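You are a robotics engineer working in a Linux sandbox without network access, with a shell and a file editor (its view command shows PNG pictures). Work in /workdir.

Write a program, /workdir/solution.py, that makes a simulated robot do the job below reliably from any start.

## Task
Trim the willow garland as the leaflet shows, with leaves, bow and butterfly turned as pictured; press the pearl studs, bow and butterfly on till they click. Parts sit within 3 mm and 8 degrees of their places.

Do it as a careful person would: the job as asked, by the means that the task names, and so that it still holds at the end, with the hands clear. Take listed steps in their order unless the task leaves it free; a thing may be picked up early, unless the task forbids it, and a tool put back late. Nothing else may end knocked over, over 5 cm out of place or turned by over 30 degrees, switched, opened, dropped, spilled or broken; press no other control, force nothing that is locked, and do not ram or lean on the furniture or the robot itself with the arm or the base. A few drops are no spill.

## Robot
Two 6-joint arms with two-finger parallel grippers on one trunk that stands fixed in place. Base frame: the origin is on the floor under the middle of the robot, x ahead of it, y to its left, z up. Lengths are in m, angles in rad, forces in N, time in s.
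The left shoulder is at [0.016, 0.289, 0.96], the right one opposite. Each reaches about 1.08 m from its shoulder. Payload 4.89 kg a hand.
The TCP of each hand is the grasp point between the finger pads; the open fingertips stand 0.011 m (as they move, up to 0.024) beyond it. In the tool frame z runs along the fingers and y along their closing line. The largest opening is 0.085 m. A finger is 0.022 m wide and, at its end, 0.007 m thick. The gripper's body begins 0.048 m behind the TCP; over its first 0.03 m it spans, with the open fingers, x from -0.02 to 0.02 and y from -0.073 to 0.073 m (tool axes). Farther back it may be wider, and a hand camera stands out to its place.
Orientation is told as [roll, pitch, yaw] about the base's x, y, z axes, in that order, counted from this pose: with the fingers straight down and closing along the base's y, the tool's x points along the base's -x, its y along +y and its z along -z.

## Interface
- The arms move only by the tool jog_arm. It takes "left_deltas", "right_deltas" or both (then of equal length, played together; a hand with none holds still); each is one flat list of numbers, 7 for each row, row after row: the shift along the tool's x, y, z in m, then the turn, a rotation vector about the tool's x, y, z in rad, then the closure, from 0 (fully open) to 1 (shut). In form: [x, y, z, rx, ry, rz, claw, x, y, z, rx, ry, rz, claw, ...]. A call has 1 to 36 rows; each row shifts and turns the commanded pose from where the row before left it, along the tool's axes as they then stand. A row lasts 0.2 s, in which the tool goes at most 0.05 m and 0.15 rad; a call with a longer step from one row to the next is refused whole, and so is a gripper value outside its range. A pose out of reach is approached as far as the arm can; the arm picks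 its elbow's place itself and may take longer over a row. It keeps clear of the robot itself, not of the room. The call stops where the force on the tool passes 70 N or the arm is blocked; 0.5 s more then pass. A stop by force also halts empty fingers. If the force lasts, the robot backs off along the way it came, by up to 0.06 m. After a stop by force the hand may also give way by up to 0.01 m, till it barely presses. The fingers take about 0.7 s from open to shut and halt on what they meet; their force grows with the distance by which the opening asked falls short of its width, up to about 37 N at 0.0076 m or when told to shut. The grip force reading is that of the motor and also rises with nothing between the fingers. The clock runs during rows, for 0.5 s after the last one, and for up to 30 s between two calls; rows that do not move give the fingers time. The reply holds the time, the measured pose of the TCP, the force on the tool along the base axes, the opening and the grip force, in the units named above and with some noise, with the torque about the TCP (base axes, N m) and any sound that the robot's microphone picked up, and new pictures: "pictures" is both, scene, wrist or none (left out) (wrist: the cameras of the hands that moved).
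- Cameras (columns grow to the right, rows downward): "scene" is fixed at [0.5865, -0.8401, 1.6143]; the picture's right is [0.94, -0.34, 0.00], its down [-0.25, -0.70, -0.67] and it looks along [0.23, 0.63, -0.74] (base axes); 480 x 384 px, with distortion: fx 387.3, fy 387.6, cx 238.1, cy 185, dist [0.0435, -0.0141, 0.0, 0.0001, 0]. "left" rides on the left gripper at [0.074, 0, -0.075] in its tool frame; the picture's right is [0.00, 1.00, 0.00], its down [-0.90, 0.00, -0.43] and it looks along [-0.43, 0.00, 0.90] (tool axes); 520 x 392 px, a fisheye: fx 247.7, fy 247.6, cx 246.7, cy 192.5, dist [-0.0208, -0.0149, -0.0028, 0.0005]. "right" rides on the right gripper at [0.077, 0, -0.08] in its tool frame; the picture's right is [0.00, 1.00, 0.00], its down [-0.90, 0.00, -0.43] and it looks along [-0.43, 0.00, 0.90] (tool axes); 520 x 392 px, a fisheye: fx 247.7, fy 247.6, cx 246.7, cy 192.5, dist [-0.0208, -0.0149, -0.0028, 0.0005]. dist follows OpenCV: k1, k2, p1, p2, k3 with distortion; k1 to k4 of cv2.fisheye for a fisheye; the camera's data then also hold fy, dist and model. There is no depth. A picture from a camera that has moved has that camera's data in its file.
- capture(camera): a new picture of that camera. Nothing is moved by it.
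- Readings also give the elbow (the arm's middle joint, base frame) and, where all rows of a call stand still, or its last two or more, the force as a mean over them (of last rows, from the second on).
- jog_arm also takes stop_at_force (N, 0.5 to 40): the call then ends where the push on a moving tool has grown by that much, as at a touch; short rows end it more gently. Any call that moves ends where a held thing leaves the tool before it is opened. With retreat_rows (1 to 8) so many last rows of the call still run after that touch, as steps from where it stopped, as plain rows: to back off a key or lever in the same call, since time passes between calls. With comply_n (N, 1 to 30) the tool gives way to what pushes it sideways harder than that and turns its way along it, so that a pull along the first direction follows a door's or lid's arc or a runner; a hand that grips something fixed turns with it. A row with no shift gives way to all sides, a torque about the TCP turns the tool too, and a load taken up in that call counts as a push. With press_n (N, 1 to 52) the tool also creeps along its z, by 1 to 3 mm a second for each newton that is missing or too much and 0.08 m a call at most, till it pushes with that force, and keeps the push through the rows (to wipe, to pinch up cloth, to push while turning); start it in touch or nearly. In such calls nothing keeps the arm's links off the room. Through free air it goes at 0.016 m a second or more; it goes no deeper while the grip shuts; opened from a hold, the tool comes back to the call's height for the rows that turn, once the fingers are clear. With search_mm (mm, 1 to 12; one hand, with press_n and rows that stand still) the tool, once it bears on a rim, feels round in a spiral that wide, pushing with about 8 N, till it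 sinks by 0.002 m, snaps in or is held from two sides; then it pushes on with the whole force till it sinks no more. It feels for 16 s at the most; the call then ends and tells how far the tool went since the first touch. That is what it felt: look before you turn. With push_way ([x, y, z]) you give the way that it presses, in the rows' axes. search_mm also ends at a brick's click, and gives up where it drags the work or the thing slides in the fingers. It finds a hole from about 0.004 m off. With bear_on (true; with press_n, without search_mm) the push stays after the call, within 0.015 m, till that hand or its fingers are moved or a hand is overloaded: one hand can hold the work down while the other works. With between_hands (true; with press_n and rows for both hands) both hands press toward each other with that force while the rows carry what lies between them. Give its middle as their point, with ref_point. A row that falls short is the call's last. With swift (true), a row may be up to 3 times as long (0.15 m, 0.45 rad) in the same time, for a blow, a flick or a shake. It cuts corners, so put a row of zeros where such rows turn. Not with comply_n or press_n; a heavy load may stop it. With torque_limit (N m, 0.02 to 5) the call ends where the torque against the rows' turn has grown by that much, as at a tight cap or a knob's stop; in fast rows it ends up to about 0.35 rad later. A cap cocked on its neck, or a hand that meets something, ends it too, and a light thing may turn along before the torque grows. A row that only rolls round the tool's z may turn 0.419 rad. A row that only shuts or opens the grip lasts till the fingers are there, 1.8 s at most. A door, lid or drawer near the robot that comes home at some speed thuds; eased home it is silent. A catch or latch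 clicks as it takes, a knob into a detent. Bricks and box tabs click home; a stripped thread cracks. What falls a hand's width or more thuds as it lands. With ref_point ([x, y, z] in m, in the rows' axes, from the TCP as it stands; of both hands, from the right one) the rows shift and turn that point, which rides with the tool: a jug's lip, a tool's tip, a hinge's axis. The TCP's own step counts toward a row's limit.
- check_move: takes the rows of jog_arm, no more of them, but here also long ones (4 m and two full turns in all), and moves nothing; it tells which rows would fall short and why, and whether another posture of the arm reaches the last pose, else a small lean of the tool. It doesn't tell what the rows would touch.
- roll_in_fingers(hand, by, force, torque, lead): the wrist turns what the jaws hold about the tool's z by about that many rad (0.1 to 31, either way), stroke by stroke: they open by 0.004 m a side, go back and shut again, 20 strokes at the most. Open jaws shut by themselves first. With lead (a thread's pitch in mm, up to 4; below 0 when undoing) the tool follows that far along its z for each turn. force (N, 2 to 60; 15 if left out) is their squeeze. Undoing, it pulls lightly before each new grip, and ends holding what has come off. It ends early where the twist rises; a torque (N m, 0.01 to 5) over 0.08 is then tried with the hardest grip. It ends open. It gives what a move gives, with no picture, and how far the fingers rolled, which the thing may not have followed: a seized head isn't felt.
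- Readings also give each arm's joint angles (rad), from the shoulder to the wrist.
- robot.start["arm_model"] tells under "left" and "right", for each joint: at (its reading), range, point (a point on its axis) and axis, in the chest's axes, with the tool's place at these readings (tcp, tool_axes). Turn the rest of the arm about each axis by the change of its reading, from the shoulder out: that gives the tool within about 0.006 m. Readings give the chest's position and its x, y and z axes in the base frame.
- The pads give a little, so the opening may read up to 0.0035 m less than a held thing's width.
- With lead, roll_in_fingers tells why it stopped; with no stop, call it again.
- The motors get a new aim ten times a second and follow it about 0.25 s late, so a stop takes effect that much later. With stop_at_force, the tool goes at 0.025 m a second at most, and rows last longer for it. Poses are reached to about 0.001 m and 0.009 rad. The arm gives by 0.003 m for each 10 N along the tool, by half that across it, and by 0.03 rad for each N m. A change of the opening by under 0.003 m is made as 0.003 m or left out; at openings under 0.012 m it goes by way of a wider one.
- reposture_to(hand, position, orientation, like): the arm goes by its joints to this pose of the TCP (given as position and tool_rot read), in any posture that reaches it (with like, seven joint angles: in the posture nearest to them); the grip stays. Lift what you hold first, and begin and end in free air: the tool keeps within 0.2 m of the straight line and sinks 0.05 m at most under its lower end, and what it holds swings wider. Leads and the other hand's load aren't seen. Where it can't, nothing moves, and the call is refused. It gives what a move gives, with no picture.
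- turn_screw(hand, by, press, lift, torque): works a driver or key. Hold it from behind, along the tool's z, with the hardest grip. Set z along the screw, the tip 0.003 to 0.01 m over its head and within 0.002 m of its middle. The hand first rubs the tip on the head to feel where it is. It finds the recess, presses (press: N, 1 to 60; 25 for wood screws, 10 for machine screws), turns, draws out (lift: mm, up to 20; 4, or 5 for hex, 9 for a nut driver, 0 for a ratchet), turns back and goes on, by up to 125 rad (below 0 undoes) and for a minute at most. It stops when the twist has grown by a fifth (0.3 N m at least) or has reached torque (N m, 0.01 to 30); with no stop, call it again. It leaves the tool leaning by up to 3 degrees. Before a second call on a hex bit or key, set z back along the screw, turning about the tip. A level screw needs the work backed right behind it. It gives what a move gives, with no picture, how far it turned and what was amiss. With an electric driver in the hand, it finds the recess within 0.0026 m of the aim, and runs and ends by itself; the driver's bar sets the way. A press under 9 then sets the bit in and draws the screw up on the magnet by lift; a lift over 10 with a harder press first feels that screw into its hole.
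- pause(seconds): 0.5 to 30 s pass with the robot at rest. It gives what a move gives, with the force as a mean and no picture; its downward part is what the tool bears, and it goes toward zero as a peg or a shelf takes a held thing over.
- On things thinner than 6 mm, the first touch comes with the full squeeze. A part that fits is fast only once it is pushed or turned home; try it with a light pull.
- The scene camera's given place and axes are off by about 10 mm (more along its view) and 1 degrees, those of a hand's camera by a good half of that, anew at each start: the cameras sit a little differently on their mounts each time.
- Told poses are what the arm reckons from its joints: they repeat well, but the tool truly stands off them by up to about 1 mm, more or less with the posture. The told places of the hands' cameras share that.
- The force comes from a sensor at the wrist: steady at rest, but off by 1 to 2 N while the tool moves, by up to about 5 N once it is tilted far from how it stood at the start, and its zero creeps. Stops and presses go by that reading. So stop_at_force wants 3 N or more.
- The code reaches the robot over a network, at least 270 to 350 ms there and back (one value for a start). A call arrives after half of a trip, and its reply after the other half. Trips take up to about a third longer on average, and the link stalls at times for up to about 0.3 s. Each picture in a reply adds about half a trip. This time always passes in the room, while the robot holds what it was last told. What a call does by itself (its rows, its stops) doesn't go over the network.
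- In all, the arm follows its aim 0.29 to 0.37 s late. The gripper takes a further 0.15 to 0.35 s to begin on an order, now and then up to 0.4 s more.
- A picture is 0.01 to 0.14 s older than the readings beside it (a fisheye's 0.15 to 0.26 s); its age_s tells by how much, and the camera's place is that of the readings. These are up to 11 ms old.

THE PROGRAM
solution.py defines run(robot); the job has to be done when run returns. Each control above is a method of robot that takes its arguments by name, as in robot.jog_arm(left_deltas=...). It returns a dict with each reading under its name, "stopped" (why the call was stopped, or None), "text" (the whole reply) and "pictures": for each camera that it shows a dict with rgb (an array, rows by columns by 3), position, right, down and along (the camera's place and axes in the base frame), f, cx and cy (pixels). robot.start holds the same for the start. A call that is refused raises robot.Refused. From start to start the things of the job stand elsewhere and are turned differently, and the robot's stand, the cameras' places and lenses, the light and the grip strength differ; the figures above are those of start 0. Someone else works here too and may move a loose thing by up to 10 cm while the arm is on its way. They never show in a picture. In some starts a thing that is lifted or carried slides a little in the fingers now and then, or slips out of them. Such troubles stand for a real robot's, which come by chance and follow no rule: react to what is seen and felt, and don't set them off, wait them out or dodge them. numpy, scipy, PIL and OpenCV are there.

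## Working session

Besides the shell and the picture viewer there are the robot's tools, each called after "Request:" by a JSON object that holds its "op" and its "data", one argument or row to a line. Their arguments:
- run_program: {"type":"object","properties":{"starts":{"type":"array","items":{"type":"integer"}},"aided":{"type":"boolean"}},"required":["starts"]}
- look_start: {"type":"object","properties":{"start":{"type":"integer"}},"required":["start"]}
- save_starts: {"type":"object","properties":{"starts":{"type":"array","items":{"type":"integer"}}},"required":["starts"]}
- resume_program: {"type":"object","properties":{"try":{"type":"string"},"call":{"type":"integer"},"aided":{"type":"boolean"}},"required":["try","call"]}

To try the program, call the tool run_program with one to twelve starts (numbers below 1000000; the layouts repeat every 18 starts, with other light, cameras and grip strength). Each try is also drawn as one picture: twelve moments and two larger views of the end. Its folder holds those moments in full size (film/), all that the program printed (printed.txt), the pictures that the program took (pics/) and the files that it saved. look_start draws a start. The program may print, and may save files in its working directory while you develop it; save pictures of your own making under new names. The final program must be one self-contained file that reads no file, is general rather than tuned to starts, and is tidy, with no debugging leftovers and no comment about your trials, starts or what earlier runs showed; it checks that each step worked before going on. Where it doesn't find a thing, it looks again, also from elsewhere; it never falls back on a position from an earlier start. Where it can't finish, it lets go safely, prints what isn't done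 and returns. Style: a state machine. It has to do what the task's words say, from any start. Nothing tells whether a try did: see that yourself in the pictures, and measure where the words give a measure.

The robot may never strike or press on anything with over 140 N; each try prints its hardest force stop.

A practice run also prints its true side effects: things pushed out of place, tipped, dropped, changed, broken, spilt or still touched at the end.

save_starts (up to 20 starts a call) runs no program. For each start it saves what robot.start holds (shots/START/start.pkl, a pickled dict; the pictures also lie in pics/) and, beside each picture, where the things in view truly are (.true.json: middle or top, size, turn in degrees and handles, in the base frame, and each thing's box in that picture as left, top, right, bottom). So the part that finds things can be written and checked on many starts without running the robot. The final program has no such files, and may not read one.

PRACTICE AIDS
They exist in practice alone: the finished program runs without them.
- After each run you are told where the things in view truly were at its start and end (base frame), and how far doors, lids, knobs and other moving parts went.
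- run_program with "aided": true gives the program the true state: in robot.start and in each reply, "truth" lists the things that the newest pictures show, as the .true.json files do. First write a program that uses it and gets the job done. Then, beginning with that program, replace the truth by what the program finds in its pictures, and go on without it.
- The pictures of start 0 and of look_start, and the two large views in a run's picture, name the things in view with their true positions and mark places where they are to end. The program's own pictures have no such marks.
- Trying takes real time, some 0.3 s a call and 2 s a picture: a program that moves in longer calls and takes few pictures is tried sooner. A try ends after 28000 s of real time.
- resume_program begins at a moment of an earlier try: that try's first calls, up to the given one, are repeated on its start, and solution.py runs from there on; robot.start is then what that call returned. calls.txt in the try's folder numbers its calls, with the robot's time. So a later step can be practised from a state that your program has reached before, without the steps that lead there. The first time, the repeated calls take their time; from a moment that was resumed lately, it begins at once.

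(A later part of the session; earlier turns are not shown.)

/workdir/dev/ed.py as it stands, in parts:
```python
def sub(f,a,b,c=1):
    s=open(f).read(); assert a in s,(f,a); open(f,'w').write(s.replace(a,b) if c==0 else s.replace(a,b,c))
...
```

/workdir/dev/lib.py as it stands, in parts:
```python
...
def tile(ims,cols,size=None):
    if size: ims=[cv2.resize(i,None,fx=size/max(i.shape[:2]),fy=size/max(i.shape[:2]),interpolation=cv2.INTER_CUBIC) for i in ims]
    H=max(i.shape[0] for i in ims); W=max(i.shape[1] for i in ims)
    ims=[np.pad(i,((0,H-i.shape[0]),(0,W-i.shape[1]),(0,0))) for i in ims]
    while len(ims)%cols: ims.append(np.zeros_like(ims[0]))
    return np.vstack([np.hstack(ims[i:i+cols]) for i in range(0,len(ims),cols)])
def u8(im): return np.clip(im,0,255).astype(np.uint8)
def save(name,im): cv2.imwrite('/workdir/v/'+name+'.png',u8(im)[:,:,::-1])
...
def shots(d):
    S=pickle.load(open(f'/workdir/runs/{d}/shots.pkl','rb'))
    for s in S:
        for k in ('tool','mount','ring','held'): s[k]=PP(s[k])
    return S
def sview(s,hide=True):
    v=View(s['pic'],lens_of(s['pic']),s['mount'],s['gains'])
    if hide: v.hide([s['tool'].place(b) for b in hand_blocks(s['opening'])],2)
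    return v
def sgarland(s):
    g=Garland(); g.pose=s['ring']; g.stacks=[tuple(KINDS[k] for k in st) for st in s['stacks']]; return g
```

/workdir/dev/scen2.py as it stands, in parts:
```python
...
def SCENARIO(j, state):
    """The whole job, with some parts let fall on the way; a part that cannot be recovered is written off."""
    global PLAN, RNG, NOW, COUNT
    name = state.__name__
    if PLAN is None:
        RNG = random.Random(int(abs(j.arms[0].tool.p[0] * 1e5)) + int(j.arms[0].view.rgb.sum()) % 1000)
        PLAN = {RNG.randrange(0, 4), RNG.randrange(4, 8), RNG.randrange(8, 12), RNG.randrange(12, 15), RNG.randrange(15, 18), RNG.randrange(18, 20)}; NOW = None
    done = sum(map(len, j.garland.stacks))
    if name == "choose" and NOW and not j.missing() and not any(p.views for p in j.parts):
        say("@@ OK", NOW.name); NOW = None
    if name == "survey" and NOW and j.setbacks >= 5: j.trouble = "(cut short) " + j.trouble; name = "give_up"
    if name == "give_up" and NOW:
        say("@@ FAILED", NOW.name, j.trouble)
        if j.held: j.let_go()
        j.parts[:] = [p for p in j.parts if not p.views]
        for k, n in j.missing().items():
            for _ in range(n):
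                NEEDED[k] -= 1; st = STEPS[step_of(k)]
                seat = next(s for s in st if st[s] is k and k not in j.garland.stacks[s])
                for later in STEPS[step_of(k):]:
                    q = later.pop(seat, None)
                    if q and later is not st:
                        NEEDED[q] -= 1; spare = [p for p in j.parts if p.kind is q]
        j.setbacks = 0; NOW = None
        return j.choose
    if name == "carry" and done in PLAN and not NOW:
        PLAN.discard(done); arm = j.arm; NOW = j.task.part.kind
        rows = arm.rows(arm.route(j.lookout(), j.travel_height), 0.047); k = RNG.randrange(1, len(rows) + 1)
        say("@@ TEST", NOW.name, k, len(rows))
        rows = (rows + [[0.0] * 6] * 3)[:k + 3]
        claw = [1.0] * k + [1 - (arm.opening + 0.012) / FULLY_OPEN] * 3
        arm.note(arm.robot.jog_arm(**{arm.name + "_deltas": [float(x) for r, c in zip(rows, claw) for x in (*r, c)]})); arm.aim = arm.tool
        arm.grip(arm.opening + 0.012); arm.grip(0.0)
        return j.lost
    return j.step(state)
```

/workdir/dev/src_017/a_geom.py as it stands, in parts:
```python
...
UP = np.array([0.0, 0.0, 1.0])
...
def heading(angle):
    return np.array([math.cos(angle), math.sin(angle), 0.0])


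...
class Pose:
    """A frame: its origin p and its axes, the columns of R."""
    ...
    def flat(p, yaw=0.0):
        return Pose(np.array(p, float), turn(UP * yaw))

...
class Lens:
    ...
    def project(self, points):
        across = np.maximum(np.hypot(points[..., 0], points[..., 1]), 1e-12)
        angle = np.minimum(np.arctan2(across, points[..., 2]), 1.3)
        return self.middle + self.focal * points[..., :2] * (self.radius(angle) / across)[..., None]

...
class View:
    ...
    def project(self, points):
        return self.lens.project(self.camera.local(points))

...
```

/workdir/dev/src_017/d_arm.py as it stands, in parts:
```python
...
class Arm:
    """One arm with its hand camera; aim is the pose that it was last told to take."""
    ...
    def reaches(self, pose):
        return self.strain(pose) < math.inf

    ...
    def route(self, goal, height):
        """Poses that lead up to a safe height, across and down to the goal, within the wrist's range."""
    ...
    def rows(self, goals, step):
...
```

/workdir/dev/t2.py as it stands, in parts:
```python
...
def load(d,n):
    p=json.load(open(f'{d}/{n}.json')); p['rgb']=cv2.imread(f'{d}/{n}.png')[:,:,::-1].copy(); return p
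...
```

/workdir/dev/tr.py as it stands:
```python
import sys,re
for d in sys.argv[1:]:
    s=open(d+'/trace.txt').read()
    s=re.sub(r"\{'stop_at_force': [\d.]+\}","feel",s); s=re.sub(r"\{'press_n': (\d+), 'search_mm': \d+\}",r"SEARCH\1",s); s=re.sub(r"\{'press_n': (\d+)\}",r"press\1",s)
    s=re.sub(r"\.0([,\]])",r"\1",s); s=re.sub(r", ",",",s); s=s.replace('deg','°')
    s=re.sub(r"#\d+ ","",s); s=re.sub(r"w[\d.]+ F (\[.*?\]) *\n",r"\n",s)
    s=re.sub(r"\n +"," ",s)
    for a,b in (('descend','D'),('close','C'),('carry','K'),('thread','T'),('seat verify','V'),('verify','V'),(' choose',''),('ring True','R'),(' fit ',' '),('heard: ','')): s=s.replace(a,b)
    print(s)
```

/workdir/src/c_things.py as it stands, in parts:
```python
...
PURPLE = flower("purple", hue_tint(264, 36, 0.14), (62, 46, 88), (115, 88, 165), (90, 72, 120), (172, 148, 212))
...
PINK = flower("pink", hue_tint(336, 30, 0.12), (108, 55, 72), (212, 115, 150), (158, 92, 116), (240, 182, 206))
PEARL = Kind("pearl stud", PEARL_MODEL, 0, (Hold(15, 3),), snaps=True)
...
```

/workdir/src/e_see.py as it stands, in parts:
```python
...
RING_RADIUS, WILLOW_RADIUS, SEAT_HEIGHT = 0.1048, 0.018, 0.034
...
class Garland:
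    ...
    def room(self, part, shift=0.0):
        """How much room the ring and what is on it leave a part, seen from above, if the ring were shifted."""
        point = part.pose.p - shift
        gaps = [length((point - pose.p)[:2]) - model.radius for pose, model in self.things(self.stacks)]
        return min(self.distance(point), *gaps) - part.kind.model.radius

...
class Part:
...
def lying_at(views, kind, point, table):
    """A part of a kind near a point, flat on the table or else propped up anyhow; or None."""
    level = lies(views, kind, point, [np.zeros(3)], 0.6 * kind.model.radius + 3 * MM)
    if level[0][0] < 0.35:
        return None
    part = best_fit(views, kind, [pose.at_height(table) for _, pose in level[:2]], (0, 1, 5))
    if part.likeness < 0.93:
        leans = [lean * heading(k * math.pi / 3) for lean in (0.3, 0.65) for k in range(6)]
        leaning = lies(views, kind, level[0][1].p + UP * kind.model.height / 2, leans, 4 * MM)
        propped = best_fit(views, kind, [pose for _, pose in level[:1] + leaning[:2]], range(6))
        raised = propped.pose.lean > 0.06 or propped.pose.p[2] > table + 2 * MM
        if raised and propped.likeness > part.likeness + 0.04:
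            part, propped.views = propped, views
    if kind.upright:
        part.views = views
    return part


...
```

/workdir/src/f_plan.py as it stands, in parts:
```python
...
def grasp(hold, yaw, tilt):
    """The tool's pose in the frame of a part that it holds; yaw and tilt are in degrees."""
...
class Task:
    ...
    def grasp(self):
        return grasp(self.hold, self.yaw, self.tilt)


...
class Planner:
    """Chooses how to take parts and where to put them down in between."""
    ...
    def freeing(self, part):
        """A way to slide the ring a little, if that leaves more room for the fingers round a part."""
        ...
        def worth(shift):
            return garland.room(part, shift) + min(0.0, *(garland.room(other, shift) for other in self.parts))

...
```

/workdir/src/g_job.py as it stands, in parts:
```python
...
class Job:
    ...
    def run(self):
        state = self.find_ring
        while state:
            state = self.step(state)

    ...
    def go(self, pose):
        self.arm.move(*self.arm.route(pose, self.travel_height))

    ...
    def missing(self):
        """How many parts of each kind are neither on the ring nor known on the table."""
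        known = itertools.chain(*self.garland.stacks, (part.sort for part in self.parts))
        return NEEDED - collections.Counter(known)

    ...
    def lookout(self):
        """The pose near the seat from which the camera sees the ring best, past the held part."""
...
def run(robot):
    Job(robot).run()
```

```bash
cd /workdir; python - <<'E'
exec(open('dev/ed.py').read())
f='src/f_plan.py'
sub(f,'''            return garland.room(part, shift) + min(0.0, *(garland.room(other, shift) for other in self.parts))''',
'''            return garland.room(part, shift) + sum(min(0.0, garland.room(other, shift)) for other in self.parts)''')
f='src/e_see.py'
sub(f,'''    if part.likeness < 0.93:
        leans''','''    if part.likeness < 0.93 and (kind.shows_in_shade or point[2] > table + WILLOW_RADIUS):
        leans''')
s=open('dev/scen2.py').read()
s=s.replace('''        rows = arm.rows(arm.route(j.lookout(), j.travel_height), 0.047); k = RNG.randrange(1, len(rows) + 1)
''','''        L = j.lookout(); g = j.garland
        for _ in range(50):
            r = RING_RADIUS + RNG.choice((-1, 1, 1)) * (0.012 + RNG.uniform(0, 0.7) * NOW.model.radius + RNG.uniform(0, 0.012))
            P = Pose(np.r_[(g.pose.p + r * heading(RNG.uniform(0, 6.283)))[:2], L.p[2]], L.R)
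            if arm.reaches(P): break
        j.go(P); rows = [[0.0] * 6]; k = 1
''')
s=s.replace('''    if name == "survey" and NOW and j.setbacks >= 5: j.trouble = "(cut short) " + j.trouble; name = "give_up"
''','''    if name == "survey" and NOW and j.setbacks >= 9: j.trouble = "(cut short) " + j.trouble; name = "give_up"
''')
s=s.replace('''    if name == "choose" and NOW and not j.missing() and not any(p.views for p in j.parts):
''','''    if name == "choose" and NOW and not j.missing() and not any(p.views or p.sort is NOW and j.garland.room(p) < 0.02 for p in j.parts):
''')
open('dev/scen3.py','w').write(s)
E
python dev/t23.py 017_start72 143-146 129-132 017_start68 143-156
python - <<'E'
exec(open('/workdir/dev/lib.py').read())
class R: start=pickle.load(open(f'/workdir/shots/0/start.pkl','rb'))
arms=[Arm(R,h) for h in ('right','left')]
for d,i,kind,p in (('017_start72',146,PEARL,(0.802,0.036,0)),('017_start68',150,PEARL,(0.6827,0.0556,0)),('017_start63',90,PURPLE,(0.910,0.066,0)),('017_start56',98,PINK,(0.8386,0.013,0.02))):
    S=shots(d); g=sgarland(S[i]); part=Part(kind,Pose.flat(np.array(p)+UP*g.table)); pl=Planner(arms,g,[part]); t0=time.time()
    t=pl.freeing(part); print(d,g.pose.p,t.arm.name,t.cost,t.grasp.p,t.shift,g.room(part),g.room(part,t.shift),time.time()-t0)
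E
```

```text
143-146 hints [[801.0, 37.0, 10.0], [791.0, -16.0, 46.0], [1010.0, -2.0, 18.0], [790.0, -197.0, 30.0], [769.0, 38.0, 42.0], [760.0, -23.0, 42.0]]
   pearl stud 0.87 [802.  36.] z0.0 lean0 yaw0 flat
   2s
129-132 hints [[731.0, -228.0, 10.0], [1007.0, -255.0, 14.0], [788.0, -19.0, 42.0], [714.0, -39.0, 54.0], [710.0, -48.0, 54.0], [699.0, -47.0, 54.0]]
   lying pearl stud 0.81 [ 732.6 -227.2] z0.0 lean0 yaw3 stray
   lying pearl stud 0.97 [1005.7 -253.9] z0.0 lean0 yaw162 stray
   4s
143-156 hints [[681.0, 57.0, 14.0], [977.0, 221.0, 10.0], [822.0, 103.0, 38.0], [827.0, 95.0, 34.0], [781.0, 58.0, 38.0], [794.0, -89.0, 54.0]]
   pearl stud 0.87 [682.9  55. ] z0.0 lean0 yaw0 flat
   8s
017_start72 [ 0.794 -0.096  0.775] left 0.3207807046418865 [-0.105 -0.    -0.003] [-0.01  -0.039  0.   ] -0.0022134799867169087 0.03460724636401331 0.17868924140930176
017_start68 [ 0.802 -0.017  0.773] left 0.4182872199350873 [-0.105  0.    -0.003] [ 0.039 -0.01   0.   ] -0.011130968118282169 0.02872821228361771 0.18093466758728027
017_start63 [ 0.794 -0.027  0.774] left 0.3687437635261734 [-0.105  0.    -0.003] [-0.04  0.    0.  ] -0.012521998912364673 0.02732099304358997 0.18946099281311035
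017_start56 [ 0.83  -0.058  0.774] left 0.2762744336629784 [-0.097 -0.04  -0.003] [0.01  0.039 0.   ] -0.02165584959941227 0.007936943854145399 0.1509389877319336
```

```bash
cd /workdir; cat src/*.py dev/hook.py dev/scen3.py > solution.py; python -c "import solution"; rm -rf __pycache__
```

```text
(no output)
```

Request:
{"op": "run_program", "data": {
  "starts": [56,63,68,72,73,75]
}}

```text
start 56: the program ran to its end; ended at 1266 s after 414 calls; force stops 0; side effects: none; picture: runs/018_start56/film.png
truly, at the start (base frame, m): willow ring middle [0.83, -0.059, 0.772], turned -79.0 degrees; leaf pair middle [0.654, 0.11, 0.745], turned -73.0 degrees; leaf pair middle [0.641, 0.261, 0.745], turned 109.0 degrees; leaf pair middle [0.69, -0.214, 0.745], turned 129.0 degrees; leaf pair middle [1.05, -0.465, 0.745], turned 9.0 degrees; lace frill middle [0.894, 0.241, 0.745], turned -140.0 degrees; lace frill middle [0.815, -0.505, 0.745], turned 48.0 degrees; pink wooden flower middle [0.73, 0.115, 0.745], turned -66.0 degrees; pink wooden flower middle [0.979, -0.339, 0.745], turned 10.0 degrees; yellow wooden flower middle [0.848, -0.383, 0.745], turned -4.0 degrees; yellow wooden flower middle [0.816, 0.155, 0.745], turned 13.0 degrees; purple wooden flower middle [0.825, -0.238, 0.745], turned -61.0 degrees; purple wooden flower middle [0.753, 0.369, 0.745], turned 126.0 degrees; pearl stud middle [0.827, 0.278, 0.749], turned -137.0 degrees; pearl stud middle [0.902, -0.437, 0.749], turned 18.0 degrees; pearl stud middle [1.082, -0.297, 0.749], turned 135.0 degrees
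truly, at the end (base frame, m): willow ring middle [0.799, -0.025, 0.772], turned -81.0 degrees; leaf pair middle [0.714, 0.036, 0.779], turned -35.0 degrees; leaf pair middle [0.86, 0.06, 0.779], turned -125.0 degrees; leaf pair middle [0.738, -0.11, 0.779], turned -126.0 degrees; leaf pair middle [0.884, -0.086, 0.779], turned -36.0 degrees; lace frill middle [0.781, 0.079, 0.779], turned -175.0 degrees; lace frill middle [0.816, -0.129, 0.779], turned 79.0 degrees; pink wooden flower middle [0.714, 0.036, 0.79], turned -94.0 degrees; pink wooden flower middle [0.738, -0.111, 0.79], turned -5.0 degrees; yellow wooden flower middle [0.815, -0.129, 0.79], turned -20.0 degrees; yellow wooden flower middle [0.781, 0.079, 0.79], turned 27.0 degrees; purple wooden flower middle [0.883, -0.086, 0.79], turned -96.0 degrees; purple wooden flower middle [0.859, 0.06, 0.79], turned -65.0 degrees; pearl stud middle [0.86, 0.06, 0.804], turned -153.0 degrees; pearl stud middle [0.816, -0.129, 0.804], turned 38.0 degrees; pearl stud middle [0.884, -0.086, 0.804], turned -141.0 degrees
Setback: the leaf pair has moved
Setback: the fingers did not come down round the leaf pair
Setback: the leaf pair slipped out
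Setback: the leaf pair had to be set straight
Setback: the purple flower slipped out
Setback: the step was broken off (stopped in row 1 (right hand): the held thing left the tool; the commanded pose is now the measured one)
Setback: the purple flower is not where it was
Setback: the ring was in the way of the overturned purple flower
Setback: the overturned purple flower had to be set straight
Setback: the overturned purple flower had to be set straight
Setback: the pearl stud slipped out
Setback: no pearl stud was found within reach
Setback: no pearl stud was found within reach
Setback: no pearl stud was found within reach
rn self.play(rows, **options)
           ~~~~~~~~~^^^^^^^^^^^^^^^^^
  File "solution.py", line 2166, in play
    try: r = _play(self, rows, **o)
             ~~~~~^^^^^^^^^^^^^^^^^
  File "solution.py", line 821, in play
    raise Halted(stopped or "the pose is out of reach")
<run_path>.Halted: stopped in row 7 (right hand): the held thing left the tool; the commanded pose is now the measured one

start 63: the program ran to its end; ended at 1760 s after 549 calls; force stops 0; side effects: none; picture: runs/018_start63/film.png
truly, at the start (base frame, m): willow ring middle [0.794, -0.026, 0.772], turned -80.0 degrees; leaf pair middle [0.624, 0.136, 0.745], turned -72.0 degrees; leaf pair middle [0.619, 0.263, 0.745], turned -83.0 degrees; leaf pair middle [0.695, -0.247, 0.745], turned -84.0 degrees; leaf pair middle [0.728, -0.395, 0.745], turned -100.0 degrees; lace frill middle [0.654, 0.365, 0.745], turned 46.0 degrees; lace frill middle [0.824, -0.483, 0.745], turned 125.0 degrees; pink wooden flower middle [0.69, 0.194, 0.745], turned -136.0 degrees; pink wooden flower middle [1.02, -0.335, 0.745], turned 102.0 degrees; yellow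 wooden flower middle [0.851, -0.296, 0.745], turned -177.0 degrees; yellow wooden flower middle [0.9, 0.264, 0.745], turned -54.0 degrees; purple wooden flower middle [0.997, -0.223, 0.745], turned 63.0 degrees; purple wooden flower middle [0.927, 0.361, 0.745], turned -52.0 degrees; pearl stud middle [0.86, 0.301, 0.749], turned 30.0 degrees; pearl stud middle [0.906, -0.266, 0.749], turned 68.0 degrees; pearl stud middle [0.861, -0.416, 0.749], turned 157.0 degrees
truly, at the end (base frame, m): willow ring middle [0.812, -0.03, 0.772], turned -93.0 degrees; leaf pair middle [0.742, 0.048, 0.779], turned -49.0 degrees; leaf pair middle [0.89, 0.041, 0.779], turned 42.0 degrees; leaf pair middle [0.734, -0.1, 0.779], turned 62.0 degrees; leaf pair middle [0.882, -0.108, 0.779], turned 132.0 degrees; lace frill middle [0.818, 0.076, 0.779], turned 7.0 degrees; lace frill middle [0.806, -0.134, 0.779], turned 147.0 degrees; pink wooden flower middle [0.742, 0.048, 0.79], turned -168.0 degrees; pink wooden flower middle [0.734, -0.1, 0.79], turned 118.0 degrees; yellow wooden flower middle [0.806, -0.134, 0.79], turned 144.0 degrees; yellow wooden flower middle [0.818, 0.075, 0.79], turned -93.0 degrees; purple wooden flower middle [0.89, 0.041, 0.79], turned 100.0 degrees; purple wooden flower middle [0.882, -0.108, 0.79], turned 133.0 degrees; pearl stud middle [0.89, 0.041, 0.804], turned -143.0 degrees; pearl stud middle [0.806, -0.135, 0.804], turned 66.0 degrees; pearl stud middle [0.734, -0.1, 0.804], turned 169.0 degrees
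Setback: the leaf pair slipped out
Setback: the overturned leaf pair had to be set straight
Setback: the fingers did not come down round the leaf pair
Setback: the purple flower slipped out
Setback: the overturned purple flower had to be set straight
Setback: the overturned purple flower had to be set straight
Setback: the yellow flower slipped out
Setback: the overturned yellow flower had to be set straight
Setback: the pearl stud slipped out
Setback: the ring was in the way of the lying pearl stud
Setback: the lying pearl stud had to be set straight
Setback: the lying pearl stud had to be set straight
Setback: the lying pearl stud had to be set straight
Setback: the bow slipped out
Setback: the fingers did not come down round the bow
Setback: the bow had to be set straight
Setback: the bow is not where it was
Setback: the bow is not where it was
Setback: the bow is not where it was
Setback: the bow is not where it was
Setback: the bow is not where it was
Setback: the bow is not where it was
Setback: the bow is not where it was
Setback: the bow is not where it was
Setback: the bow is not where it was
Giving up: the bow is not where it was
Not done: bow on seat 4

start 68: the program ran to its end; ended at 1424 s after 481 calls; force stops 0; side effects: none; picture: runs/018_start68/film.png
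truly, at the start (base frame, m): willow ring middle [0.799, -0.017, 0.772], turned -83.0 degrees; leaf pair middle [0.619, 0.146, 0.745], turned -73.0 degrees; leaf pair middle [0.603, 0.326, 0.745], turned 111.0 degrees; leaf pair middle [0.703, -0.253, 0.745], turned -79.0 degrees; leaf pair middle [0.684, -0.357, 0.745], turned 110.0 degrees; lace frill middle [0.95, 0.448, 0.745], turned -70.0 degrees; lace frill middle [0.771, -0.461, 0.745], turned 151.0 degrees; pink wooden flower middle [0.927, 0.252, 0.745], turned -156.0 degrees; pink wooden flower middle [0.794, -0.331, 0.745], turned 22.0 degrees; yellow wooden flower middle [0.967, -0.321, 0.745], turned -97.0 degrees; yellow wooden flower middle [0.718, 0.321, 0.745], turned 124.0 degrees; purple wooden flower middle [0.873, -0.283, 0.745], turned 128.0 degrees; purple wooden flower middle [0.687, 0.245, 0.745], turned -128.0 degrees; pearl stud middle [0.569, 0.207, 0.749], turned -137.0 degrees; pearl stud middle [0.961, -0.405, 0.749], turned -82.0 degrees; pearl stud middle [0.856, -0.385, 0.749], turned -74.0 degrees
truly, at the end (base frame, m): willow ring middle [0.8, -0.018, 0.772], turned -82.0 degrees; leaf pair middle [0.833, 0.209, 0.745], turned 0.0 degrees; leaf pair middle [0.863, 0.065, 0.779], turned -126.0 degrees; leaf pair middle [0.884, -0.081, 0.779], turned -37.0 degrees; leaf pair middle [0.737, -0.102, 0.779], turned -127.0 degrees; lace frill middle [0.729, 0.099, 0.763], turned -102.0 degrees; lace frill middle [0.815, -0.121, 0.779], turned 177.0 degrees; pink wooden flower middle [0.927, 0.252, 0.745], turned -156.0 degrees; pink wooden flower middle [0.737, -0.102, 0.79], turned -7.0 degrees; yellow wooden flower middle [0.815, -0.122, 0.79], turned -82.0 degrees; yellow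 wooden flower middle [0.718, 0.321, 0.745], turned 124.0 degrees; purple wooden flower middle [0.884, -0.081, 0.79], turned 143.0 degrees; purple wooden flower middle [0.863, 0.066, 0.79], turned -127.0 degrees; pearl stud middle [0.569, 0.207, 0.749], turned -137.0 degrees; pearl stud middle [0.884, -0.081, 0.804], turned -57.0 degrees; pearl stud middle [0.737, -0.102, 0.804], turned -54.0 degrees
Setback: the leaf pair slipped out
Setback: the overturned leaf pair had to be set straight
Setback: the overturned leaf pair had to be set straight
Setback: the overturned leaf pair had to be set straight
Setback: the overturned leaf pair had to be set straight
Setback: the overturned leaf pair had to be set straight
Setback: the overturned leaf pair had to be set straight
Setback: the overturned leaf pair had to be set straight
Setback: the overturned leaf pair had to be set straight
Setback: the overturned leaf pair had to be set straight
Setback: the overturned leaf pair had to be set straight
Setback: the overturned leaf pair had to be set straight
Setback: the overturned leaf pair had to be set straight
Setback: the lace frill slipped out
Setback: no lace frill was found within reach
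Setback: no lace frill was found within reach
Setback: the fingers did not come down round the purple flower
Setback: the pearl stud slipped out
The garland is trimmed.

start 72: the program ran to its end; ended at 1702 s after 519 calls; force stops 0; side effects: none; picture: runs/018_start72/film.png
truly, at the start (base frame, m): willow ring middle [0.794, -0.095, 0.772], turned -77.0 degrees; leaf pair middle [0.618, 0.02, 0.745], turned 44.0 degrees; leaf pair middle [0.585, 0.12, 0.745], turned 104.0 degrees; leaf pair middle [0.712, -0.31, 0.745], turned -56.0 degrees; leaf pair middle [0.738, -0.478, 0.745], turned -58.0 degrees; lace frill middle [0.666, 0.257, 0.745], turned -70.0 degrees; lace frill middle [0.955, -0.534, 0.745], turned 158.0 degrees; pink wooden flower middle [0.694, 0.079, 0.745], turned -66.0 degrees; pink wooden flower middle [0.957, -0.293, 0.745], turned 172.0 degrees; yellow wooden flower middle [0.772, -0.139, 0.745], turned -70.0 degrees; yellow wooden flower middle [0.817, 0.12, 0.745], turned 4.0 degrees; purple wooden flower middle [0.847, -0.43, 0.745], turned -43.0 degrees; purple wooden flower middle [0.829, 0.296, 0.745], turned -104.0 degrees; pearl stud middle [0.858, 0.164, 0.749], turned 45.0 degrees; pearl stud middle [1.008, -0.257, 0.749], turned 34.0 degrees; pearl stud middle [0.785, -0.564, 0.749], turned -147.0 degrees
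truly, at the end (base frame, m): willow ring middle [0.828, -0.127, 0.772], turned -71.0 degrees; leaf pair middle [0.874, -0.033, 0.779], turned 65.0 degrees; leaf pair middle [0.734, -0.081, 0.779], turned 152.0 degrees; leaf pair middle [0.781, -0.221, 0.779], turned -115.0 degrees; leaf pair middle [0.922, -0.174, 0.779], turned -26.0 degrees; lace frill middle [0.794, -0.027, 0.779], turned -83.0 degrees; lace frill middle [0.796, 0.047, 0.745], turned -175.0 degrees; pink wooden flower middle [0.733, -0.081, 0.79], turned -87.0 degrees; pink wooden flower middle [0.781, -0.221, 0.79], turned 64.0 degrees; yellow wooden flower middle [0.814, -0.091, 0.745], turned -100.0 degrees; yellow wooden flower middle [0.794, -0.027, 0.79], turned -76.0 degrees; purple wooden flower middle [0.921, -0.173, 0.79], turned -26.0 degrees; purple wooden flower middle [0.874, -0.033, 0.79], turned -116.0 degrees; pearl stud middle [0.733, -0.081, 0.804], turned 40.0 degrees; pearl stud middle [0.922, -0.173, 0.804], turned 38.0 degrees; pearl stud middle [0.781, -0.221, 0.804], turned -123.0 degrees
Setback: the fingers did not come down round the leaf pair
Setback: the leaf pair slipped out
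Setback: the ring was in the way of the leaf pair
Setback: the lace frill slipped out
Setback: no lace frill was found within reach
Setback: no lace frill was found within reach
Setback: no lace frill was found within reach
Setback: the pink flower slipped out
Setback: the pink flower had to be set straight
Setback: the pearl stud slipped out
Setback: the ring was in the way of the lying pearl stud
Setback: the lying pearl stud had to be set straight
Setback: the butterfly slipped out
Setback: the fingers did not close on the butterfly
Setback: the fingers did not close on the butterfly
Setback: the fingers did not close on the butterfly
Setback: the fingers did not close on the butterfly
Setback: the fingers did not close on the butterfly
Setback: the fingers did not close on the butterfly
The garland is trimmed.

start 73: the program ran to its end; ended at 1623 s after 554 calls; force stops 0; side effects: none; picture: runs/018_start73/film.png
truly, at the start (base frame, m): willow ring middle [0.808, -0.019, 0.772], turned -84.0 degrees; leaf pair middle [0.626, 0.134, 0.745], turned -72.0 degrees; leaf pair middle [0.603, 0.279, 0.745], turned -83.0 degrees; leaf pair middle [0.691, -0.24, 0.745], turned -66.0 degrees; leaf pair middle [0.718, -0.365, 0.745], turned -73.0 degrees; lace frill middle [0.685, 0.368, 0.745], turned 32.0 degrees; lace frill middle [0.764, -0.491, 0.745], turned -82.0 degrees; pink wooden flower middle [0.702, 0.158, 0.745], turned -62.0 degrees; pink wooden flower middle [0.79, -0.318, 0.745], turned 11.0 degrees; yellow wooden flower middle [0.779, -0.179, 0.745], turned -48.0 degrees; yellow wooden flower middle [0.759, 0.286, 0.745], turned -175.0 degrees; purple wooden flower middle [0.938, -0.231, 0.745], turned -25.0 degrees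; purple wooden flower middle [0.665, 0.221, 0.745], turned -17.0 degrees; pearl stud middle [0.812, 0.357, 0.749], turned 13.0 degrees; pearl stud middle [0.919, -0.338, 0.749], turned 164.0 degrees; pearl stud middle [0.846, -0.28, 0.749], turned 140.0 degrees
truly, at the end (base frame, m): willow ring middle [0.794, 0.005, 0.772], turned -82.0 degrees; leaf pair middle [0.857, 0.089, 0.779], turned 54.0 degrees; leaf pair middle [0.71, 0.068, 0.779], turned -35.0 degrees; leaf pair middle [0.731, -0.079, 0.779], turned 45.0 degrees; leaf pair middle [0.878, -0.058, 0.779], turned -37.0 degrees; lace frill middle [0.779, 0.109, 0.779], turned 18.0 degrees; lace frill middle [0.809, -0.098, 0.779], turned 39.0 degrees; pink wooden flower middle [0.71, 0.068, 0.79], turned -37.0 degrees; pink wooden flower middle [0.731, -0.079, 0.79], turned -6.0 degrees; yellow wooden flower middle [0.809, -0.098, 0.79], turned -83.0 degrees; yellow wooden flower middle [0.779, 0.109, 0.79], turned 158.0 degrees; purple wooden flower middle [0.878, -0.058, 0.79], turned 24.0 degrees; purple wooden flower middle [0.857, 0.089, 0.79], turned -8.0 degrees; pearl stud middle [0.779, 0.109, 0.804], turned 4.0 degrees; pearl stud middle [0.809, -0.099, 0.804], turned -177.0 degrees; pearl stud middle [0.731, -0.079, 0.804], turned 164.0 degrees
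Setback: the leaf pair slipped out
Setback: the lace frill slipped out
Setback: the pink flower slipped out
Setback: the fingers did not close on the pink flower
Setback: the ring was in the way of the overturned pink flower
Setback: the overturned pink flower had to be set straight
Setback: the pearl stud slipped out
Setback: the lying pearl stud had to be set straight
Setback: the lying pearl stud had to be set straight
Setback: the pearl stud slipped out
Setback: the fingers did not close on the pearl stud
Setback: the ring was in the way of the lying pearl stud
Setback: the lying pearl stud had to be set straight
Setback: the lying pearl stud had to be set straight
Setback: the butterfly slipped out
The garland is trimmed.

start 75: the program ran to its end; ended at 1455 s after 508 calls; force stops 0; side effects: none; picture: runs/018_start75/film.png
truly, at the start (base frame, m): willow ring middle [0.805, -0.037, 0.772], turned -76.0 degrees; leaf pair middle [0.716, 0.201, 0.745], turned -63.0 degrees; leaf pair middle [0.561, 0.232, 0.745], turned 100.0 degrees; leaf pair middle [0.695, -0.247, 0.745], turned -84.0 degrees; leaf pair middle [0.718, -0.365, 0.745], turned -73.0 degrees; lace frill middle [0.672, 0.337, 0.745], turned 146.0 degrees; lace frill middle [0.827, -0.41, 0.745], turned 132.0 degrees; pink wooden flower middle [0.694, 0.15, 0.745], turned -66.0 degrees; pink wooden flower middle [0.783, -0.306, 0.745], turned 12.0 degrees; yellow wooden flower middle [1.023, -0.3, 0.745], turned -46.0 degrees; yellow wooden flower middle [0.887, 0.313, 0.745], turned -67.0 degrees; purple wooden flower middle [0.954, -0.23, 0.745], turned -5.0 degrees; purple wooden flower middle [0.777, 0.272, 0.745], turned 37.0 degrees; pearl stud middle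 [0.926, 0.402, 0.749], turned -146.0 degrees; pearl stud middle [0.984, -0.447, 0.749], turned 40.0 degrees; pearl stud middle [0.878, -0.48, 0.749], turned -127.0 degrees
truly, at the end (base frame, m): willow ring middle [0.805, -0.039, 0.772], turned -75.0 degrees; leaf pair middle [0.858, 0.053, 0.779], turned 61.0 degrees; leaf pair middle [0.715, 0.014, 0.779], turned 176.0 degrees; leaf pair middle [0.896, -0.091, 0.779], turned -30.0 degrees; leaf pair middle [0.752, -0.129, 0.779], turned 60.0 degrees; lace frill middle [0.778, 0.063, 0.779], turned -175.0 degrees; lace frill middle [0.832, -0.14, 0.779], turned 145.0 degrees; pink wooden flower middle [0.715, 0.014, 0.79], turned -158.0 degrees; pink wooden flower middle [0.752, -0.129, 0.79], turned -1.0 degrees; yellow wooden flower middle [0.832, -0.14, 0.79], turned -15.0 degrees; yellow wooden flower middle [0.778, 0.063, 0.79], turned -75.0 degrees; purple wooden flower middle [0.895, -0.091, 0.79], turned 30.0 degrees; purple wooden flower middle [0.858, 0.052, 0.79], turned 61.0 degrees; pearl stud middle [0.778, 0.063, 0.804], turned -52.0 degrees; pearl stud middle [0.896, -0.091, 0.804], turned 61.0 degrees; pearl stud middle [0.832, -0.14, 0.804], turned 39.0 degrees
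Setback: the fingers did not come down round the leaf pair
Setback: the leaf pair slipped out
Setback: the lace frill slipped out
Setback: the pink flower slipped out
Setback: the overturned pink flower had to be set straight
Setback: the overturned pink flower had to be set straight
Setback: the pearl stud slipped out
Setback: the lying pearl stud had to be set straight
Setback: the pearl stud slipped out
Setback: the lying pearl stud had to be set straight
Setback: the bow slipped out
Setback: the bow had to be set straight
The garland is trimmed.
```

```bash
cd /workdir; cat > dev/tt.py <<'E'
import sys,re,subprocess
d=sys.argv[1]; s=subprocess.run(['python','dev/tr.py','runs/'+d],capture_output=True,text=True).stdout.split('\n')
on=False; n=-1; want=list(map(int,sys.argv[2:]))
for l in s:
    if '@@ TEST' in l: n+=1; on=n in want or not want
    if on and (re.search(r'!!|@@|SLIDE|sought|HALT| to \(',l)): print(l[:int(__import__('os').environ.get('W',420))])
    if '@@ OK' in l or '@@ FAILED' in l: on=False
E
python dev/tt.py 018_start56; tail -30 runs/018_start56/trace.txt | cut -c1-200 | head -16
```

```text
@@ TEST leaf pair 1 1 lost !! the leaf pair slipped out search_near s56 R 8 (-0.1,0.1) 0.0° s53-56 sought [leaf pair 0.96 (837.3,-223.6) z9 lean14 yaw33] 25s
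== 388s right leaf pair (837.3,-223.6) seat None yaw 0 tilt 14 spin 0 to (896.1,-292.1) yaw0 lean0 cost 1.2 s57 0.98 (0,0.3) 0.0° D feel z35.7  s58 0.96 (0.4,0.4) -0.1° C set_down feel h0.3 (0.8,0.6) w20.0 F [1,0,-0] touch !! the leaf pair had to be set straight search_near s62 R 7 (-1.2,-0.0) 0.0° s59-62 sought [leaf pair 0.97 (893.6,-292.3) z0 lean0 yaw0] 16s
@@ OK leaf pair
@@ TEST purple flower 1 1 lost !! the purple flower slipped out search_near s80 R 8 (-0.5,0.0) 0.0° s77-80 sought [purple flower 0.76 (820.7,-0.1) z23 lean52 yaw6] 20s
== 659s right purple flower (820.7,-0.1) seat None yaw 300 tilt 8 spin 0 to (829.4,-58.5) yaw160 lean0 cost 1.4 s89 0.73 (-0.1,0.4) 3.1° D feel z40.2  s90 0.71 (-0.3,-0.4) 0.8° C HALT stopped in row 1 (right hand): the held thing left the tool; the commanded pose is now the measured one z39.7 w9.2 (820.7,-17.3) !! the step was broken off (stopped in row 1 (right hand): the held thing left the tool; the commanded  bac
== 763s right purple flower (820.3,-0.2) seat None yaw 240 tilt 8 spin 0 to (828.4,-54.8) yaw-140 lean0 cost 1.4 s103 0.10 (4.2,1.2) 4.0° !! the purple flower is not where it was search_near s107 R 8 (1.1,1.0) -0.1° s104-107 sought [overturned purple flower 0.92 (799.4,-4.9) z0 lean0 yaw32] 11s
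== SLIDE left overturned purple flower (799.4,-4.9) hold (-104.8,0,-3.4) shift (-28.3,28.3) cost 0.4 room -12 s108 R 7 (-0.9,1.3) -0.3° feel z31.4  feel z31.5  !! the ring was in the way of the overturned purple flower search_near s112 R 8 (-1.5,-1.3) -0.4° s109-112 sought [overturned purple flower 0.95 (799.2,-3.1) z0 lean0 yaw32] 5s
== 829s left overturned purple flower (799.2,-3.1) seat None yaw 30 tilt -20 spin 0 to (866.1,188.2) yaw30 lean0 cost 1.4 s113 0.94 (-0.2,-0.1) -0.1° D feel z23.6  s114 0.94 (0.2,0.0) 0.1° C set_down feel h-0.3 (-0.1,-0.6) w52.0 F [-1,-0,1] touch !! the overturned purple flower had to be set straight search_near s118 R 8 (0.2,1.2) 0.1° s115-118 sought [overturned purple flower 0.96 (866.2,187.3) z0 lean0 yaw30] 6s
== 868s left overturned purple flower (866.2,187.3) seat None yaw 330 tilt 28 spin 0 to (681.9,199.4) yaw75 lean108 cost 3.8 s119 0.98 (0.1,-0.2) 0.0° D feel z24.1  s120 0.96 (0.3,-0.0) -0.0° C set_down feel h9.3 (-0.5,-0.1) w52.0 F [-1,-1,2] touch !! the overturned purple flower had to be set straight search_near s124 R 7 (-0.1,-0.5) -0.1° s121-124 sought [purple flower 0.96 (711.2,228.5) z0 lean0 yaw19] 6s
@@ OK purple flower
@@ TEST pearl stud 1 1 lost !! the pearl stud slipped out search_near s138 R 8 (-0.6,-1.0) 0.5° s135-138 sought [lying pearl stud 0.94 (737.7,-42.7) z0 lean0 yaw-75] 2s
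== 1082s right pearl stud (1081.2,-297.1) seat None yaw 200 tilt -36 spin 0 to (892.6,-334.3) yaw80 lean0 cost 0.5 s147 0.90 (1.1,-1.1) 0.0° D feel z28.5  s148 0.85 (-0.1,0.0) 0.0° C set_down feel h0.1 (0.4,0.4) w14.7 F [1,2,-0] touch
== 1148s right pearl stud (618,34.3) seat 3 yaw 30 tilt 0 spin 210  cost 0.0 s153 0.97 (-0.4,0.5) 0.0° D feel z26.9  s154 0.38 (0.3,-0.7) 0.0° C K s155 hand 0.88 x-1.0 z0.0 p0.0 y0.0 s155 R 5 (0.5,1.4) -0.1° T feel h8.9 (1.1,-0.2) w14.5 F [2,0,1] touch press8 h8.9 (1.2,-0.2)  SEARCH8 h1.8 (-1.8,-0.1) w14.5 F [2,1,1] sank seat press5 h1.7 (-1.6,0.1)  press16 h0.5 (-1.6,0.2) w14.5 F [-2,-2,16]  snap press4 h0.5 (-1.6,0
@@ FAILED pearl stud (cut short) no pearl stud was found within reach
  choose
== 1248s right butterfly (991.9,-246.7) seat 0 yaw 350 tilt 14 spin 0  cost 1.1
     s177 fit 0.95 (0.6,0.1) -0.1deg
  descend
     #408 {'stop_at_force': 5.0} z34.7 w28.5 F [1.0, 1.0, -1.0] 
     s178 fit 0.95 (-0.1,0.0) 0.0deg
  close
  carry
     #411 HALT stopped in row 7 (right hand): the held thing left the tool; the commanded pose is now the measured one z118.9 w0.0 (946.7,-72.6)
Traceback (most recent call last):
  File "solution.py", line 2217, in run
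    state = SCENARIO(j, state) if "SCENARIO" in globals() else j.step(state)
            ~~~~~~~~^^^^^^^^^^
  File "solution.py", line 2258, in SCENARIO
    j.go(P); rows = [[0.0] * 6]; k = 1
    ~~~~^^^
```

```bash
cd /workdir; W=330 python dev/tt.py 018_start68 0 1 | cut -c1-330 | awk 'NR<=7 || NR>=14'
```

```text
@@ TEST leaf pair 1 1 lost !! the leaf pair slipped out search_near s34 R 7 (0.5,-0.4) -0.1° s31-34 sought [overturned leaf pair 0.97 (796.7,145.4) z0 lean0 yaw23] 14s
== 216s left overturned leaf pair (796.7,145.4) seat None yaw 0 tilt 0 spin 0 to (832.9,209.1) yaw0 lean0 cost 1.1 s35 0.98 (-0.3,-0.1) -0.3° D feel z25.4  s36 0.97 (-0.1,0.1) 0.1° C set_down feel h0.2 (0.3,-0.2)  !! the overturned leaf pair had to be set straight search_near s40 R 8 (-0,0.4) 0.0° s37-40 sought [overturned leaf 
== 259s left overturned leaf pair (833.9,209.0) seat None yaw 180 tilt 0 spin 0 to (832.8,209.5) yaw-180 lean0 cost 1.1 s41 0.98 (0,0.0) 0.1° D feel z25.0  s42 0.97 (-0.1,-0.1) -0.1° C set_down feel h-0.2 (-0.6,-0.8) w20.3 F [-1,-0,2] touch !! the overturned leaf pair had to be set straight search_near s46 R 8 (-0,-0.1) -0.0° s4
== 301s left overturned leaf pair (834.2,208.7) seat None yaw 0 tilt 0 spin 0 to (832.9,209.3) yaw0 lean0 cost 1.1 s47 0.98 (-0.2,0.0) 0.1° D feel z24.5  s48 0.97 (-0,-0.0) -0.1° C set_down feel h-0.0 (0.4,0.2) w20.3 F [-1,0,2] touch !! the overturned leaf pair had to be set straight search_near s52 R 8 (-0.3,0.1) -0.0° s49-52 s
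== 341s left overturned leaf pair (833.6,209.5) seat None yaw 0 tilt 0 spin 0 to (832.6,209.4) yaw0 lean0 cost 1.1 s53 0.98 (-0.2,-0.2) 0.1° D feel z24.7  s54 0.97 (0.2,-0.1) -0.0° C set_down feel h-0.4 (0.1,-0.1)  !! the overturned leaf pair had to be set straight search_near s58 R 8 (0.1,-0.0) 0.0° s55-58 sought [overturned le
== 381s left overturned leaf pair (833.3,209.4) seat None yaw 180 tilt 0 spin 0 to (832.6,209.4) yaw-180 lean0 cost 1.1 s59 0.98 (-0.2,-0.2) -0.0° D feel z24.9  s60 0.97 (0,0.2) -0.1° C set_down feel h-0.0 (0.2,-0.5)  !! the overturned leaf pair had to be set straight search_near s64 R 8 (-0.1,-0.0) 0.0° s61-64 sought [overturne
== 422s left overturned leaf pair (833.9,208.5) seat None yaw 0 tilt 0 spin 0 to (832.4,209.4) yaw0 lean0 cost 1.1 s65 0.98 (-0.1,0.0) 0.0° D feel z24.9  s66 0.97 (0.1,-0.1) -0.0° C set_down feel h-0.1 (0.8,-0.3)  !! the overturned leaf pair had to be set straight search_near s70 R 8 (0.4,-0.2) -0.0° s67-70 sought [overturned le
@@ FAILED leaf pair the overturned leaf pair had to be set straight
@@ TEST lace frill 1 1 lost !! the lace frill slipped out search_near s121 R 7 (1.2,0.8) -0.5° s118-121 sought 1s survey s122-135 sought 2s s136-149 sought 2s !! no lace frill was found within reach survey s150-155 sought 10s s156-161 sought 1s !! no lace frill was found within reach survey
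@@ FAILED lace frill (cut short) no lace frill was found within reach
```

```bash
cd /workdir; W=300 python dev/tt.py 018_start72 1 4| head -14; echo; W=380 python dev/tt.py 018_start63 4 | head -6; echo; W=300 python dev/tt.py 018_start73 | grep -i 'TEST\|SLIDE'; W=300 python dev/tt.py 018_start75 | grep -i 'TEST\|SLIDE'
```

```text
@@ TEST lace frill 1 1 lost !! the lace frill slipped out search_near s65 R 7 (0.8,0.4) 0.1° s62-65 sought 1s survey s66-79 sought 2s s80-93 sought 2s
== 582s left lace frill (666.9,257.1) seat 2 yaw 10 tilt 0 spin 220  cost 0.0 s94 0.89 (-0.4,0.2) -0.0° D feel z28.6  s95 0.90 (-0,0.0) -0.0° C K s96 hand 0.83 x-0.1 z0.0 p-0.0 y1.1 s96 R 5 (0.4,-0.2) 0.1° T feel h3.9 (-0,-0.2) w18.8 F [1,1,1] touch V s97 R 4 (0.1,-0.7) -0.2° s97 0.66 (-0.7,-0.2) -0
@@ FAILED lace frill (cut short) no lace frill was found within reach
@@ TEST butterfly 1 1 lost !! the butterfly slipped out search_near s212 R 7 (-0.4,-0.3) 0.1° s209-212 sought [butterfly 0.78 (987.9,-258.1) z13 lean37 yaw52] 12s
== 1349s right butterfly (987.9,-258.1) seat None yaw 170 tilt -44 spin 0 to (904.3,-354.0) yaw-70 lean0 cost 1.4 s213 0.82 (-0.6,-0.4) -0.3° D feel z46.0  s214 0.82 (-0.2,-0.0) -0.1° C !! the fingers did not C on the butterfly search_near s218 R 4 (0.2,-0.4) 0.0° s215-218 sought [butterfly 0.81 (98
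== 1391s right butterfly (987.6,-257.9) seat None yaw 170 tilt -44 spin 0 to (904.6,-354.3) yaw-70 lean0 cost 1.4 s219 0.82 (-0.1,-0.5) -0.2° D feel z46.8  s220 0.81 (-0.5,0.0) -0.0° C !! the fingers did not C on the butterfly search_near s224 R 4 (-0,-0.0) -0.0° s221-224 sought [butterfly 0.82 (987
== 1434s right butterfly (987.3,-258.1) seat None yaw 140 tilt -44 spin 0 to (904.6,-354.4) yaw-40 lean0 cost 1.3 s225 0.82 (0,-0.1) -0.3° D feel z45.2  s226 0.80 (0,-0.2) -0.1° C !! the fingers did not C on the butterfly search_near s230 R 4 (0.1,0.1) 0.0° s227-230 sought [butterfly 0.82 (987.9,-25
== 1494s right butterfly (987.9,-258.1) seat None yaw 140 tilt -44 spin 0 to (904.7,-354.2) yaw-40 lean0 cost 1.3 s231 0.82 (-0.5,-0.7) -0.4° D feel z44.3  s232 0.81 (-0.4,-0.1) -0.0° C !! the fingers did not C on the butterfly search_near s236 R 4 (-0.2,0.2) -0.0° s233-236 sought [butterfly 0.81 (9
== 1553s right butterfly (987.5,-258.0) seat None yaw 140 tilt -44 spin 0 to (904.5,-354.0) yaw-40 lean0 cost 1.3 s237 0.82 (-0.1,-0.4) -0.4° D feel z45.5  s238 0.81 (0,-0.1) -0.0° C !! the fingers did not C on the butterfly search_near s242 R 4 (0.2,-0.4) 0.0° s239-242 sought [butterfly 0.82 (987.5
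== 1612s right butterfly (987.5,-258.1) seat None yaw 170 tilt -44 spin 0 to (904.7,-354.4) yaw-70 lean0 cost 1.4 s243 0.82 (-0,0.0) -0.4° D feel z46.7  s244 0.82 (-0.1,-0.2) 0.0° C !! the fingers did not C on the butterfly give_up
@@ FAILED butterfly the fingers did not C on the butterfly

@@ TEST bow 1 1 lost !! the bow slipped out search_near s187 R 8 (-0.6,-0.7) -0.7° s184-187 sought [bow 0.89 (717.7,-96.1) z13 lean23 yaw52] 17s
== 1389s right bow (717.7,-96.1) seat None yaw 250 tilt 8 spin 0 to (729.6,-291.1) yaw130 lean0 cost 0.1 s188 0.91 (-0.3,0.6) 0.8° D feel z55.9 w31.6 F [-1,2,3] touch !! the fingers did not come down round the bow search_near s192 R 7 (1.1,1.8) 0.8° s189-192 sought [bow 0.86 (718.2,-95.7) z13 lean23 yaw52] 17s
== 1410s right bow (718.2,-95.7) seat None yaw 40 tilt -8 spin 0 to (774.3,-59.3) yaw-60 lean0 cost 0.3 s193 0.87 (-1,1.1) -0.1° D feel z46.9  s194 0.81 (0.5,-0.3) -0.1° C set_down feel h1.0 (1.1,-0.6) w19.2 F [-1,1,0] touch !! the bow had to be set straight search_near s198 ring False 8 (0,0.0) 0.0° s195-198 sought [bow 0.77 (774.1,-59.4) z0 lean0 yaw-63] 18s
@@ OK bow

@@ TEST leaf pair 1 1 lost !! the leaf pair slipped out search_near s34 R 7 (-0,-0.1) -0.0° s31-34 sought [leaf pair 0.97 (736.7,101.1) z0 lean0 yaw23] 16s
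@@ TEST lace frill 1 1 lost !! the lace frill slipped out search_near s58 R 7 (-0.3,-0.2) -0.0° s55-58 sought [lace frill 0.82 (889.5,-153.4) z0 lean0 yaw13] 15s
@@ TEST pink flower 1 1 lost !! the pink flower slipped out search_near s80 R 8 (-0.7,-0.7) 0.2° s77-80 sought 19s survey s81-94 sought 15s s95-108 sought [pink flower 0.69 (725.2,-134.0) z21 lean53 yaw9] 29s
== SLIDE right overturned pink flower (733.3,-135.5) hold (-96.8,40.1,-3.4) shift (10.4,38.6) cost 0.4 room -21 s127 R 6 (-0.1,0.2) 0.1° feel z30.9  feel z31.0  !! the ring was in the way of the overturned pink flower search_near s131 R 7 (0.4,3.8) 2.6° s128-131 sought [overturned pink flower 0.87 (
@@ TEST pearl stud 1 1 lost !! the pearl stud slipped out search_near s157 R 7 (0.5,0.7) 0.3° s154-157 sought [lying pearl stud 0.96 (789.1,-298.2) z0 lean0 yaw115] 2s
@@ TEST pearl stud 1 1 lost !! the pearl stud slipped out search_near s179 R 8 (-0.4,-1.2) -0.1° s176-179 sought [lying pearl stud 0.93 (796.5,-17.4) z0 lean0 yaw166] 2s
== SLIDE left lying pearl stud (796.5,-17.4) hold (-104.8,0,-3.4) shift (-27.7,-28.9) cost 0.4 room -5 s194 R 6 (-0.2,0.2) 0.0° feel z30.2  feel z30.5  !! the ring was in the way of the lying pearl stud search_near s198 R 8 (-0.2,-0.4) 0.4° s195-198 sought [lying pearl stud 0.95 (796.5,-17.8) z0 lea
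@@ TEST butterfly 1 1 lost !! the butterfly slipped out search_near s222 R 7 (1.1,-0.5) -0.0° s219-222 sought [butterfly 0.79 (736.1,-6.7) z0 lean0 yaw1] 12s
@@ TEST leaf pair 1 1 lost !! the leaf pair slipped out search_near s36 R 7 (0.5,-0.4) -0.2° s33-36 sought [leaf pair 0.98 (666.1,54.2) z0 lean0 yaw146] 16s
@@ TEST lace frill 1 1 lost !! the lace frill slipped out search_near s62 R 7 (-1.1,-0.2) -0.2° s59-62 sought [lace frill 0.82 (680.3,64.2) z0 lean0 yaw4] 12s
@@ TEST pink flower 1 1 lost !! the pink flower slipped out search_near s100 R 8 (0.2,0.2) -0.0° s97-100 sought [overturned pink flower 0.91 (784.9,-10.2) z0 lean0 yaw57] 13s
@@ TEST pearl stud 1 1 lost !! the pearl stud slipped out search_near s136 R 7 (-1,0.1) 0.1° s133-136 sought [lying pearl stud 0.98 (741.9,-310.1) z0 lean0 yaw95] 2s
@@ TEST pearl stud 1 1 lost !! the pearl stud slipped out search_near s164 R 7 (0.7,0.3) -0.3° s161-164 sought [lying pearl stud 0.98 (655.2,-271.7) z0 lean0 yaw97] 2s
@@ TEST bow 1 1 lost !! the bow slipped out search_near s184 R 7 (-0.3,0.3) 0.0° s181-184 sought [bow 0.87 (682.1,-26.2) z29 lean60 yaw-158] 21s
```

```bash
cd /workdir; python - <<'E'
exec(open('/workdir/dev/lib.py').read())
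ims=[]
for d,ii,P in (('018_start68',range(118,122),(0.729,0.099,0.763)),('018_start72',range(62,66),(0.796,0.047,0.75)),('018_start72',range(209,213),(0.988,-0.258,0.755)),('018_start63',range(195,199),(0.774,-0.059,0.75))):
    S=shots(d); P=np.array(P)
    for i in ii:
        v=sview(S[i]); u,w=np.round(v.project(P)).astype(int); h=55
        im=cv2.resize(u8(np.pad(v.rgb,((h,h),(h,h),(0,0)))[w:w+2*h,u:u+2*h]),None,fx=3,fy=3,interpolation=cv2.INTER_CUBIC).copy()
        cv2.putText(im,str(i),(3,15),0,0.5,(255,0,0),1); ims.append(im)
save('a',tile(ims,4))
E
python dev/tr.py runs/018_start63 | tail -9 | cut -c1-260 | head -4
```

```text
== 1536s left bow (773.9,-60.0) seat 4 yaw 90 tilt 0 spin 0  cost 0.2 s209 0.66 (0.1,-0.6) -0.3° !! the bow is not where it was search_near s213 ring False 8 (0,0.0) 0.0° s210-213 sought [bow 0.81 (773.9,-60.0) z0 lean0 yaw-63] 18s
== 1569s left bow (773.9,-60.0) seat 4 yaw 90 tilt 0 spin 0  cost 0.2 s214 0.66 (-0.9,-0.3) -0.6° !! the bow is not where it was search_near s218 ring False 8 (0,0.0) 0.0° s215-218 sought [bow 0.81 (774,-60.0) z0 lean0 yaw-63] 17s
== 1602s left bow (774,-60.0) seat 4 yaw 90 tilt 0 spin 0  cost 0.2 s219 0.66 (-0.3,0.1) -0.2° !! the bow is not where it was search_near s223 ring False 8 (0,0.0) 0.0° s220-223 sought [bow 0.81 (773.8,-60.2) z0 lean0 yaw-64] 17s
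== 1636s left bow (773.8,-60.2) seat 4 yaw 90 tilt 0 spin 0  cost 0.2 s224 0.65 (-1,-0.4) -0.2° !! the bow is not where it was search_near s228 ring False 8 (0,0.0) 0.0° s225-228 sought [bow 0.81 (773.8,-60.0) z0 lean0 yaw-63] 15s
```

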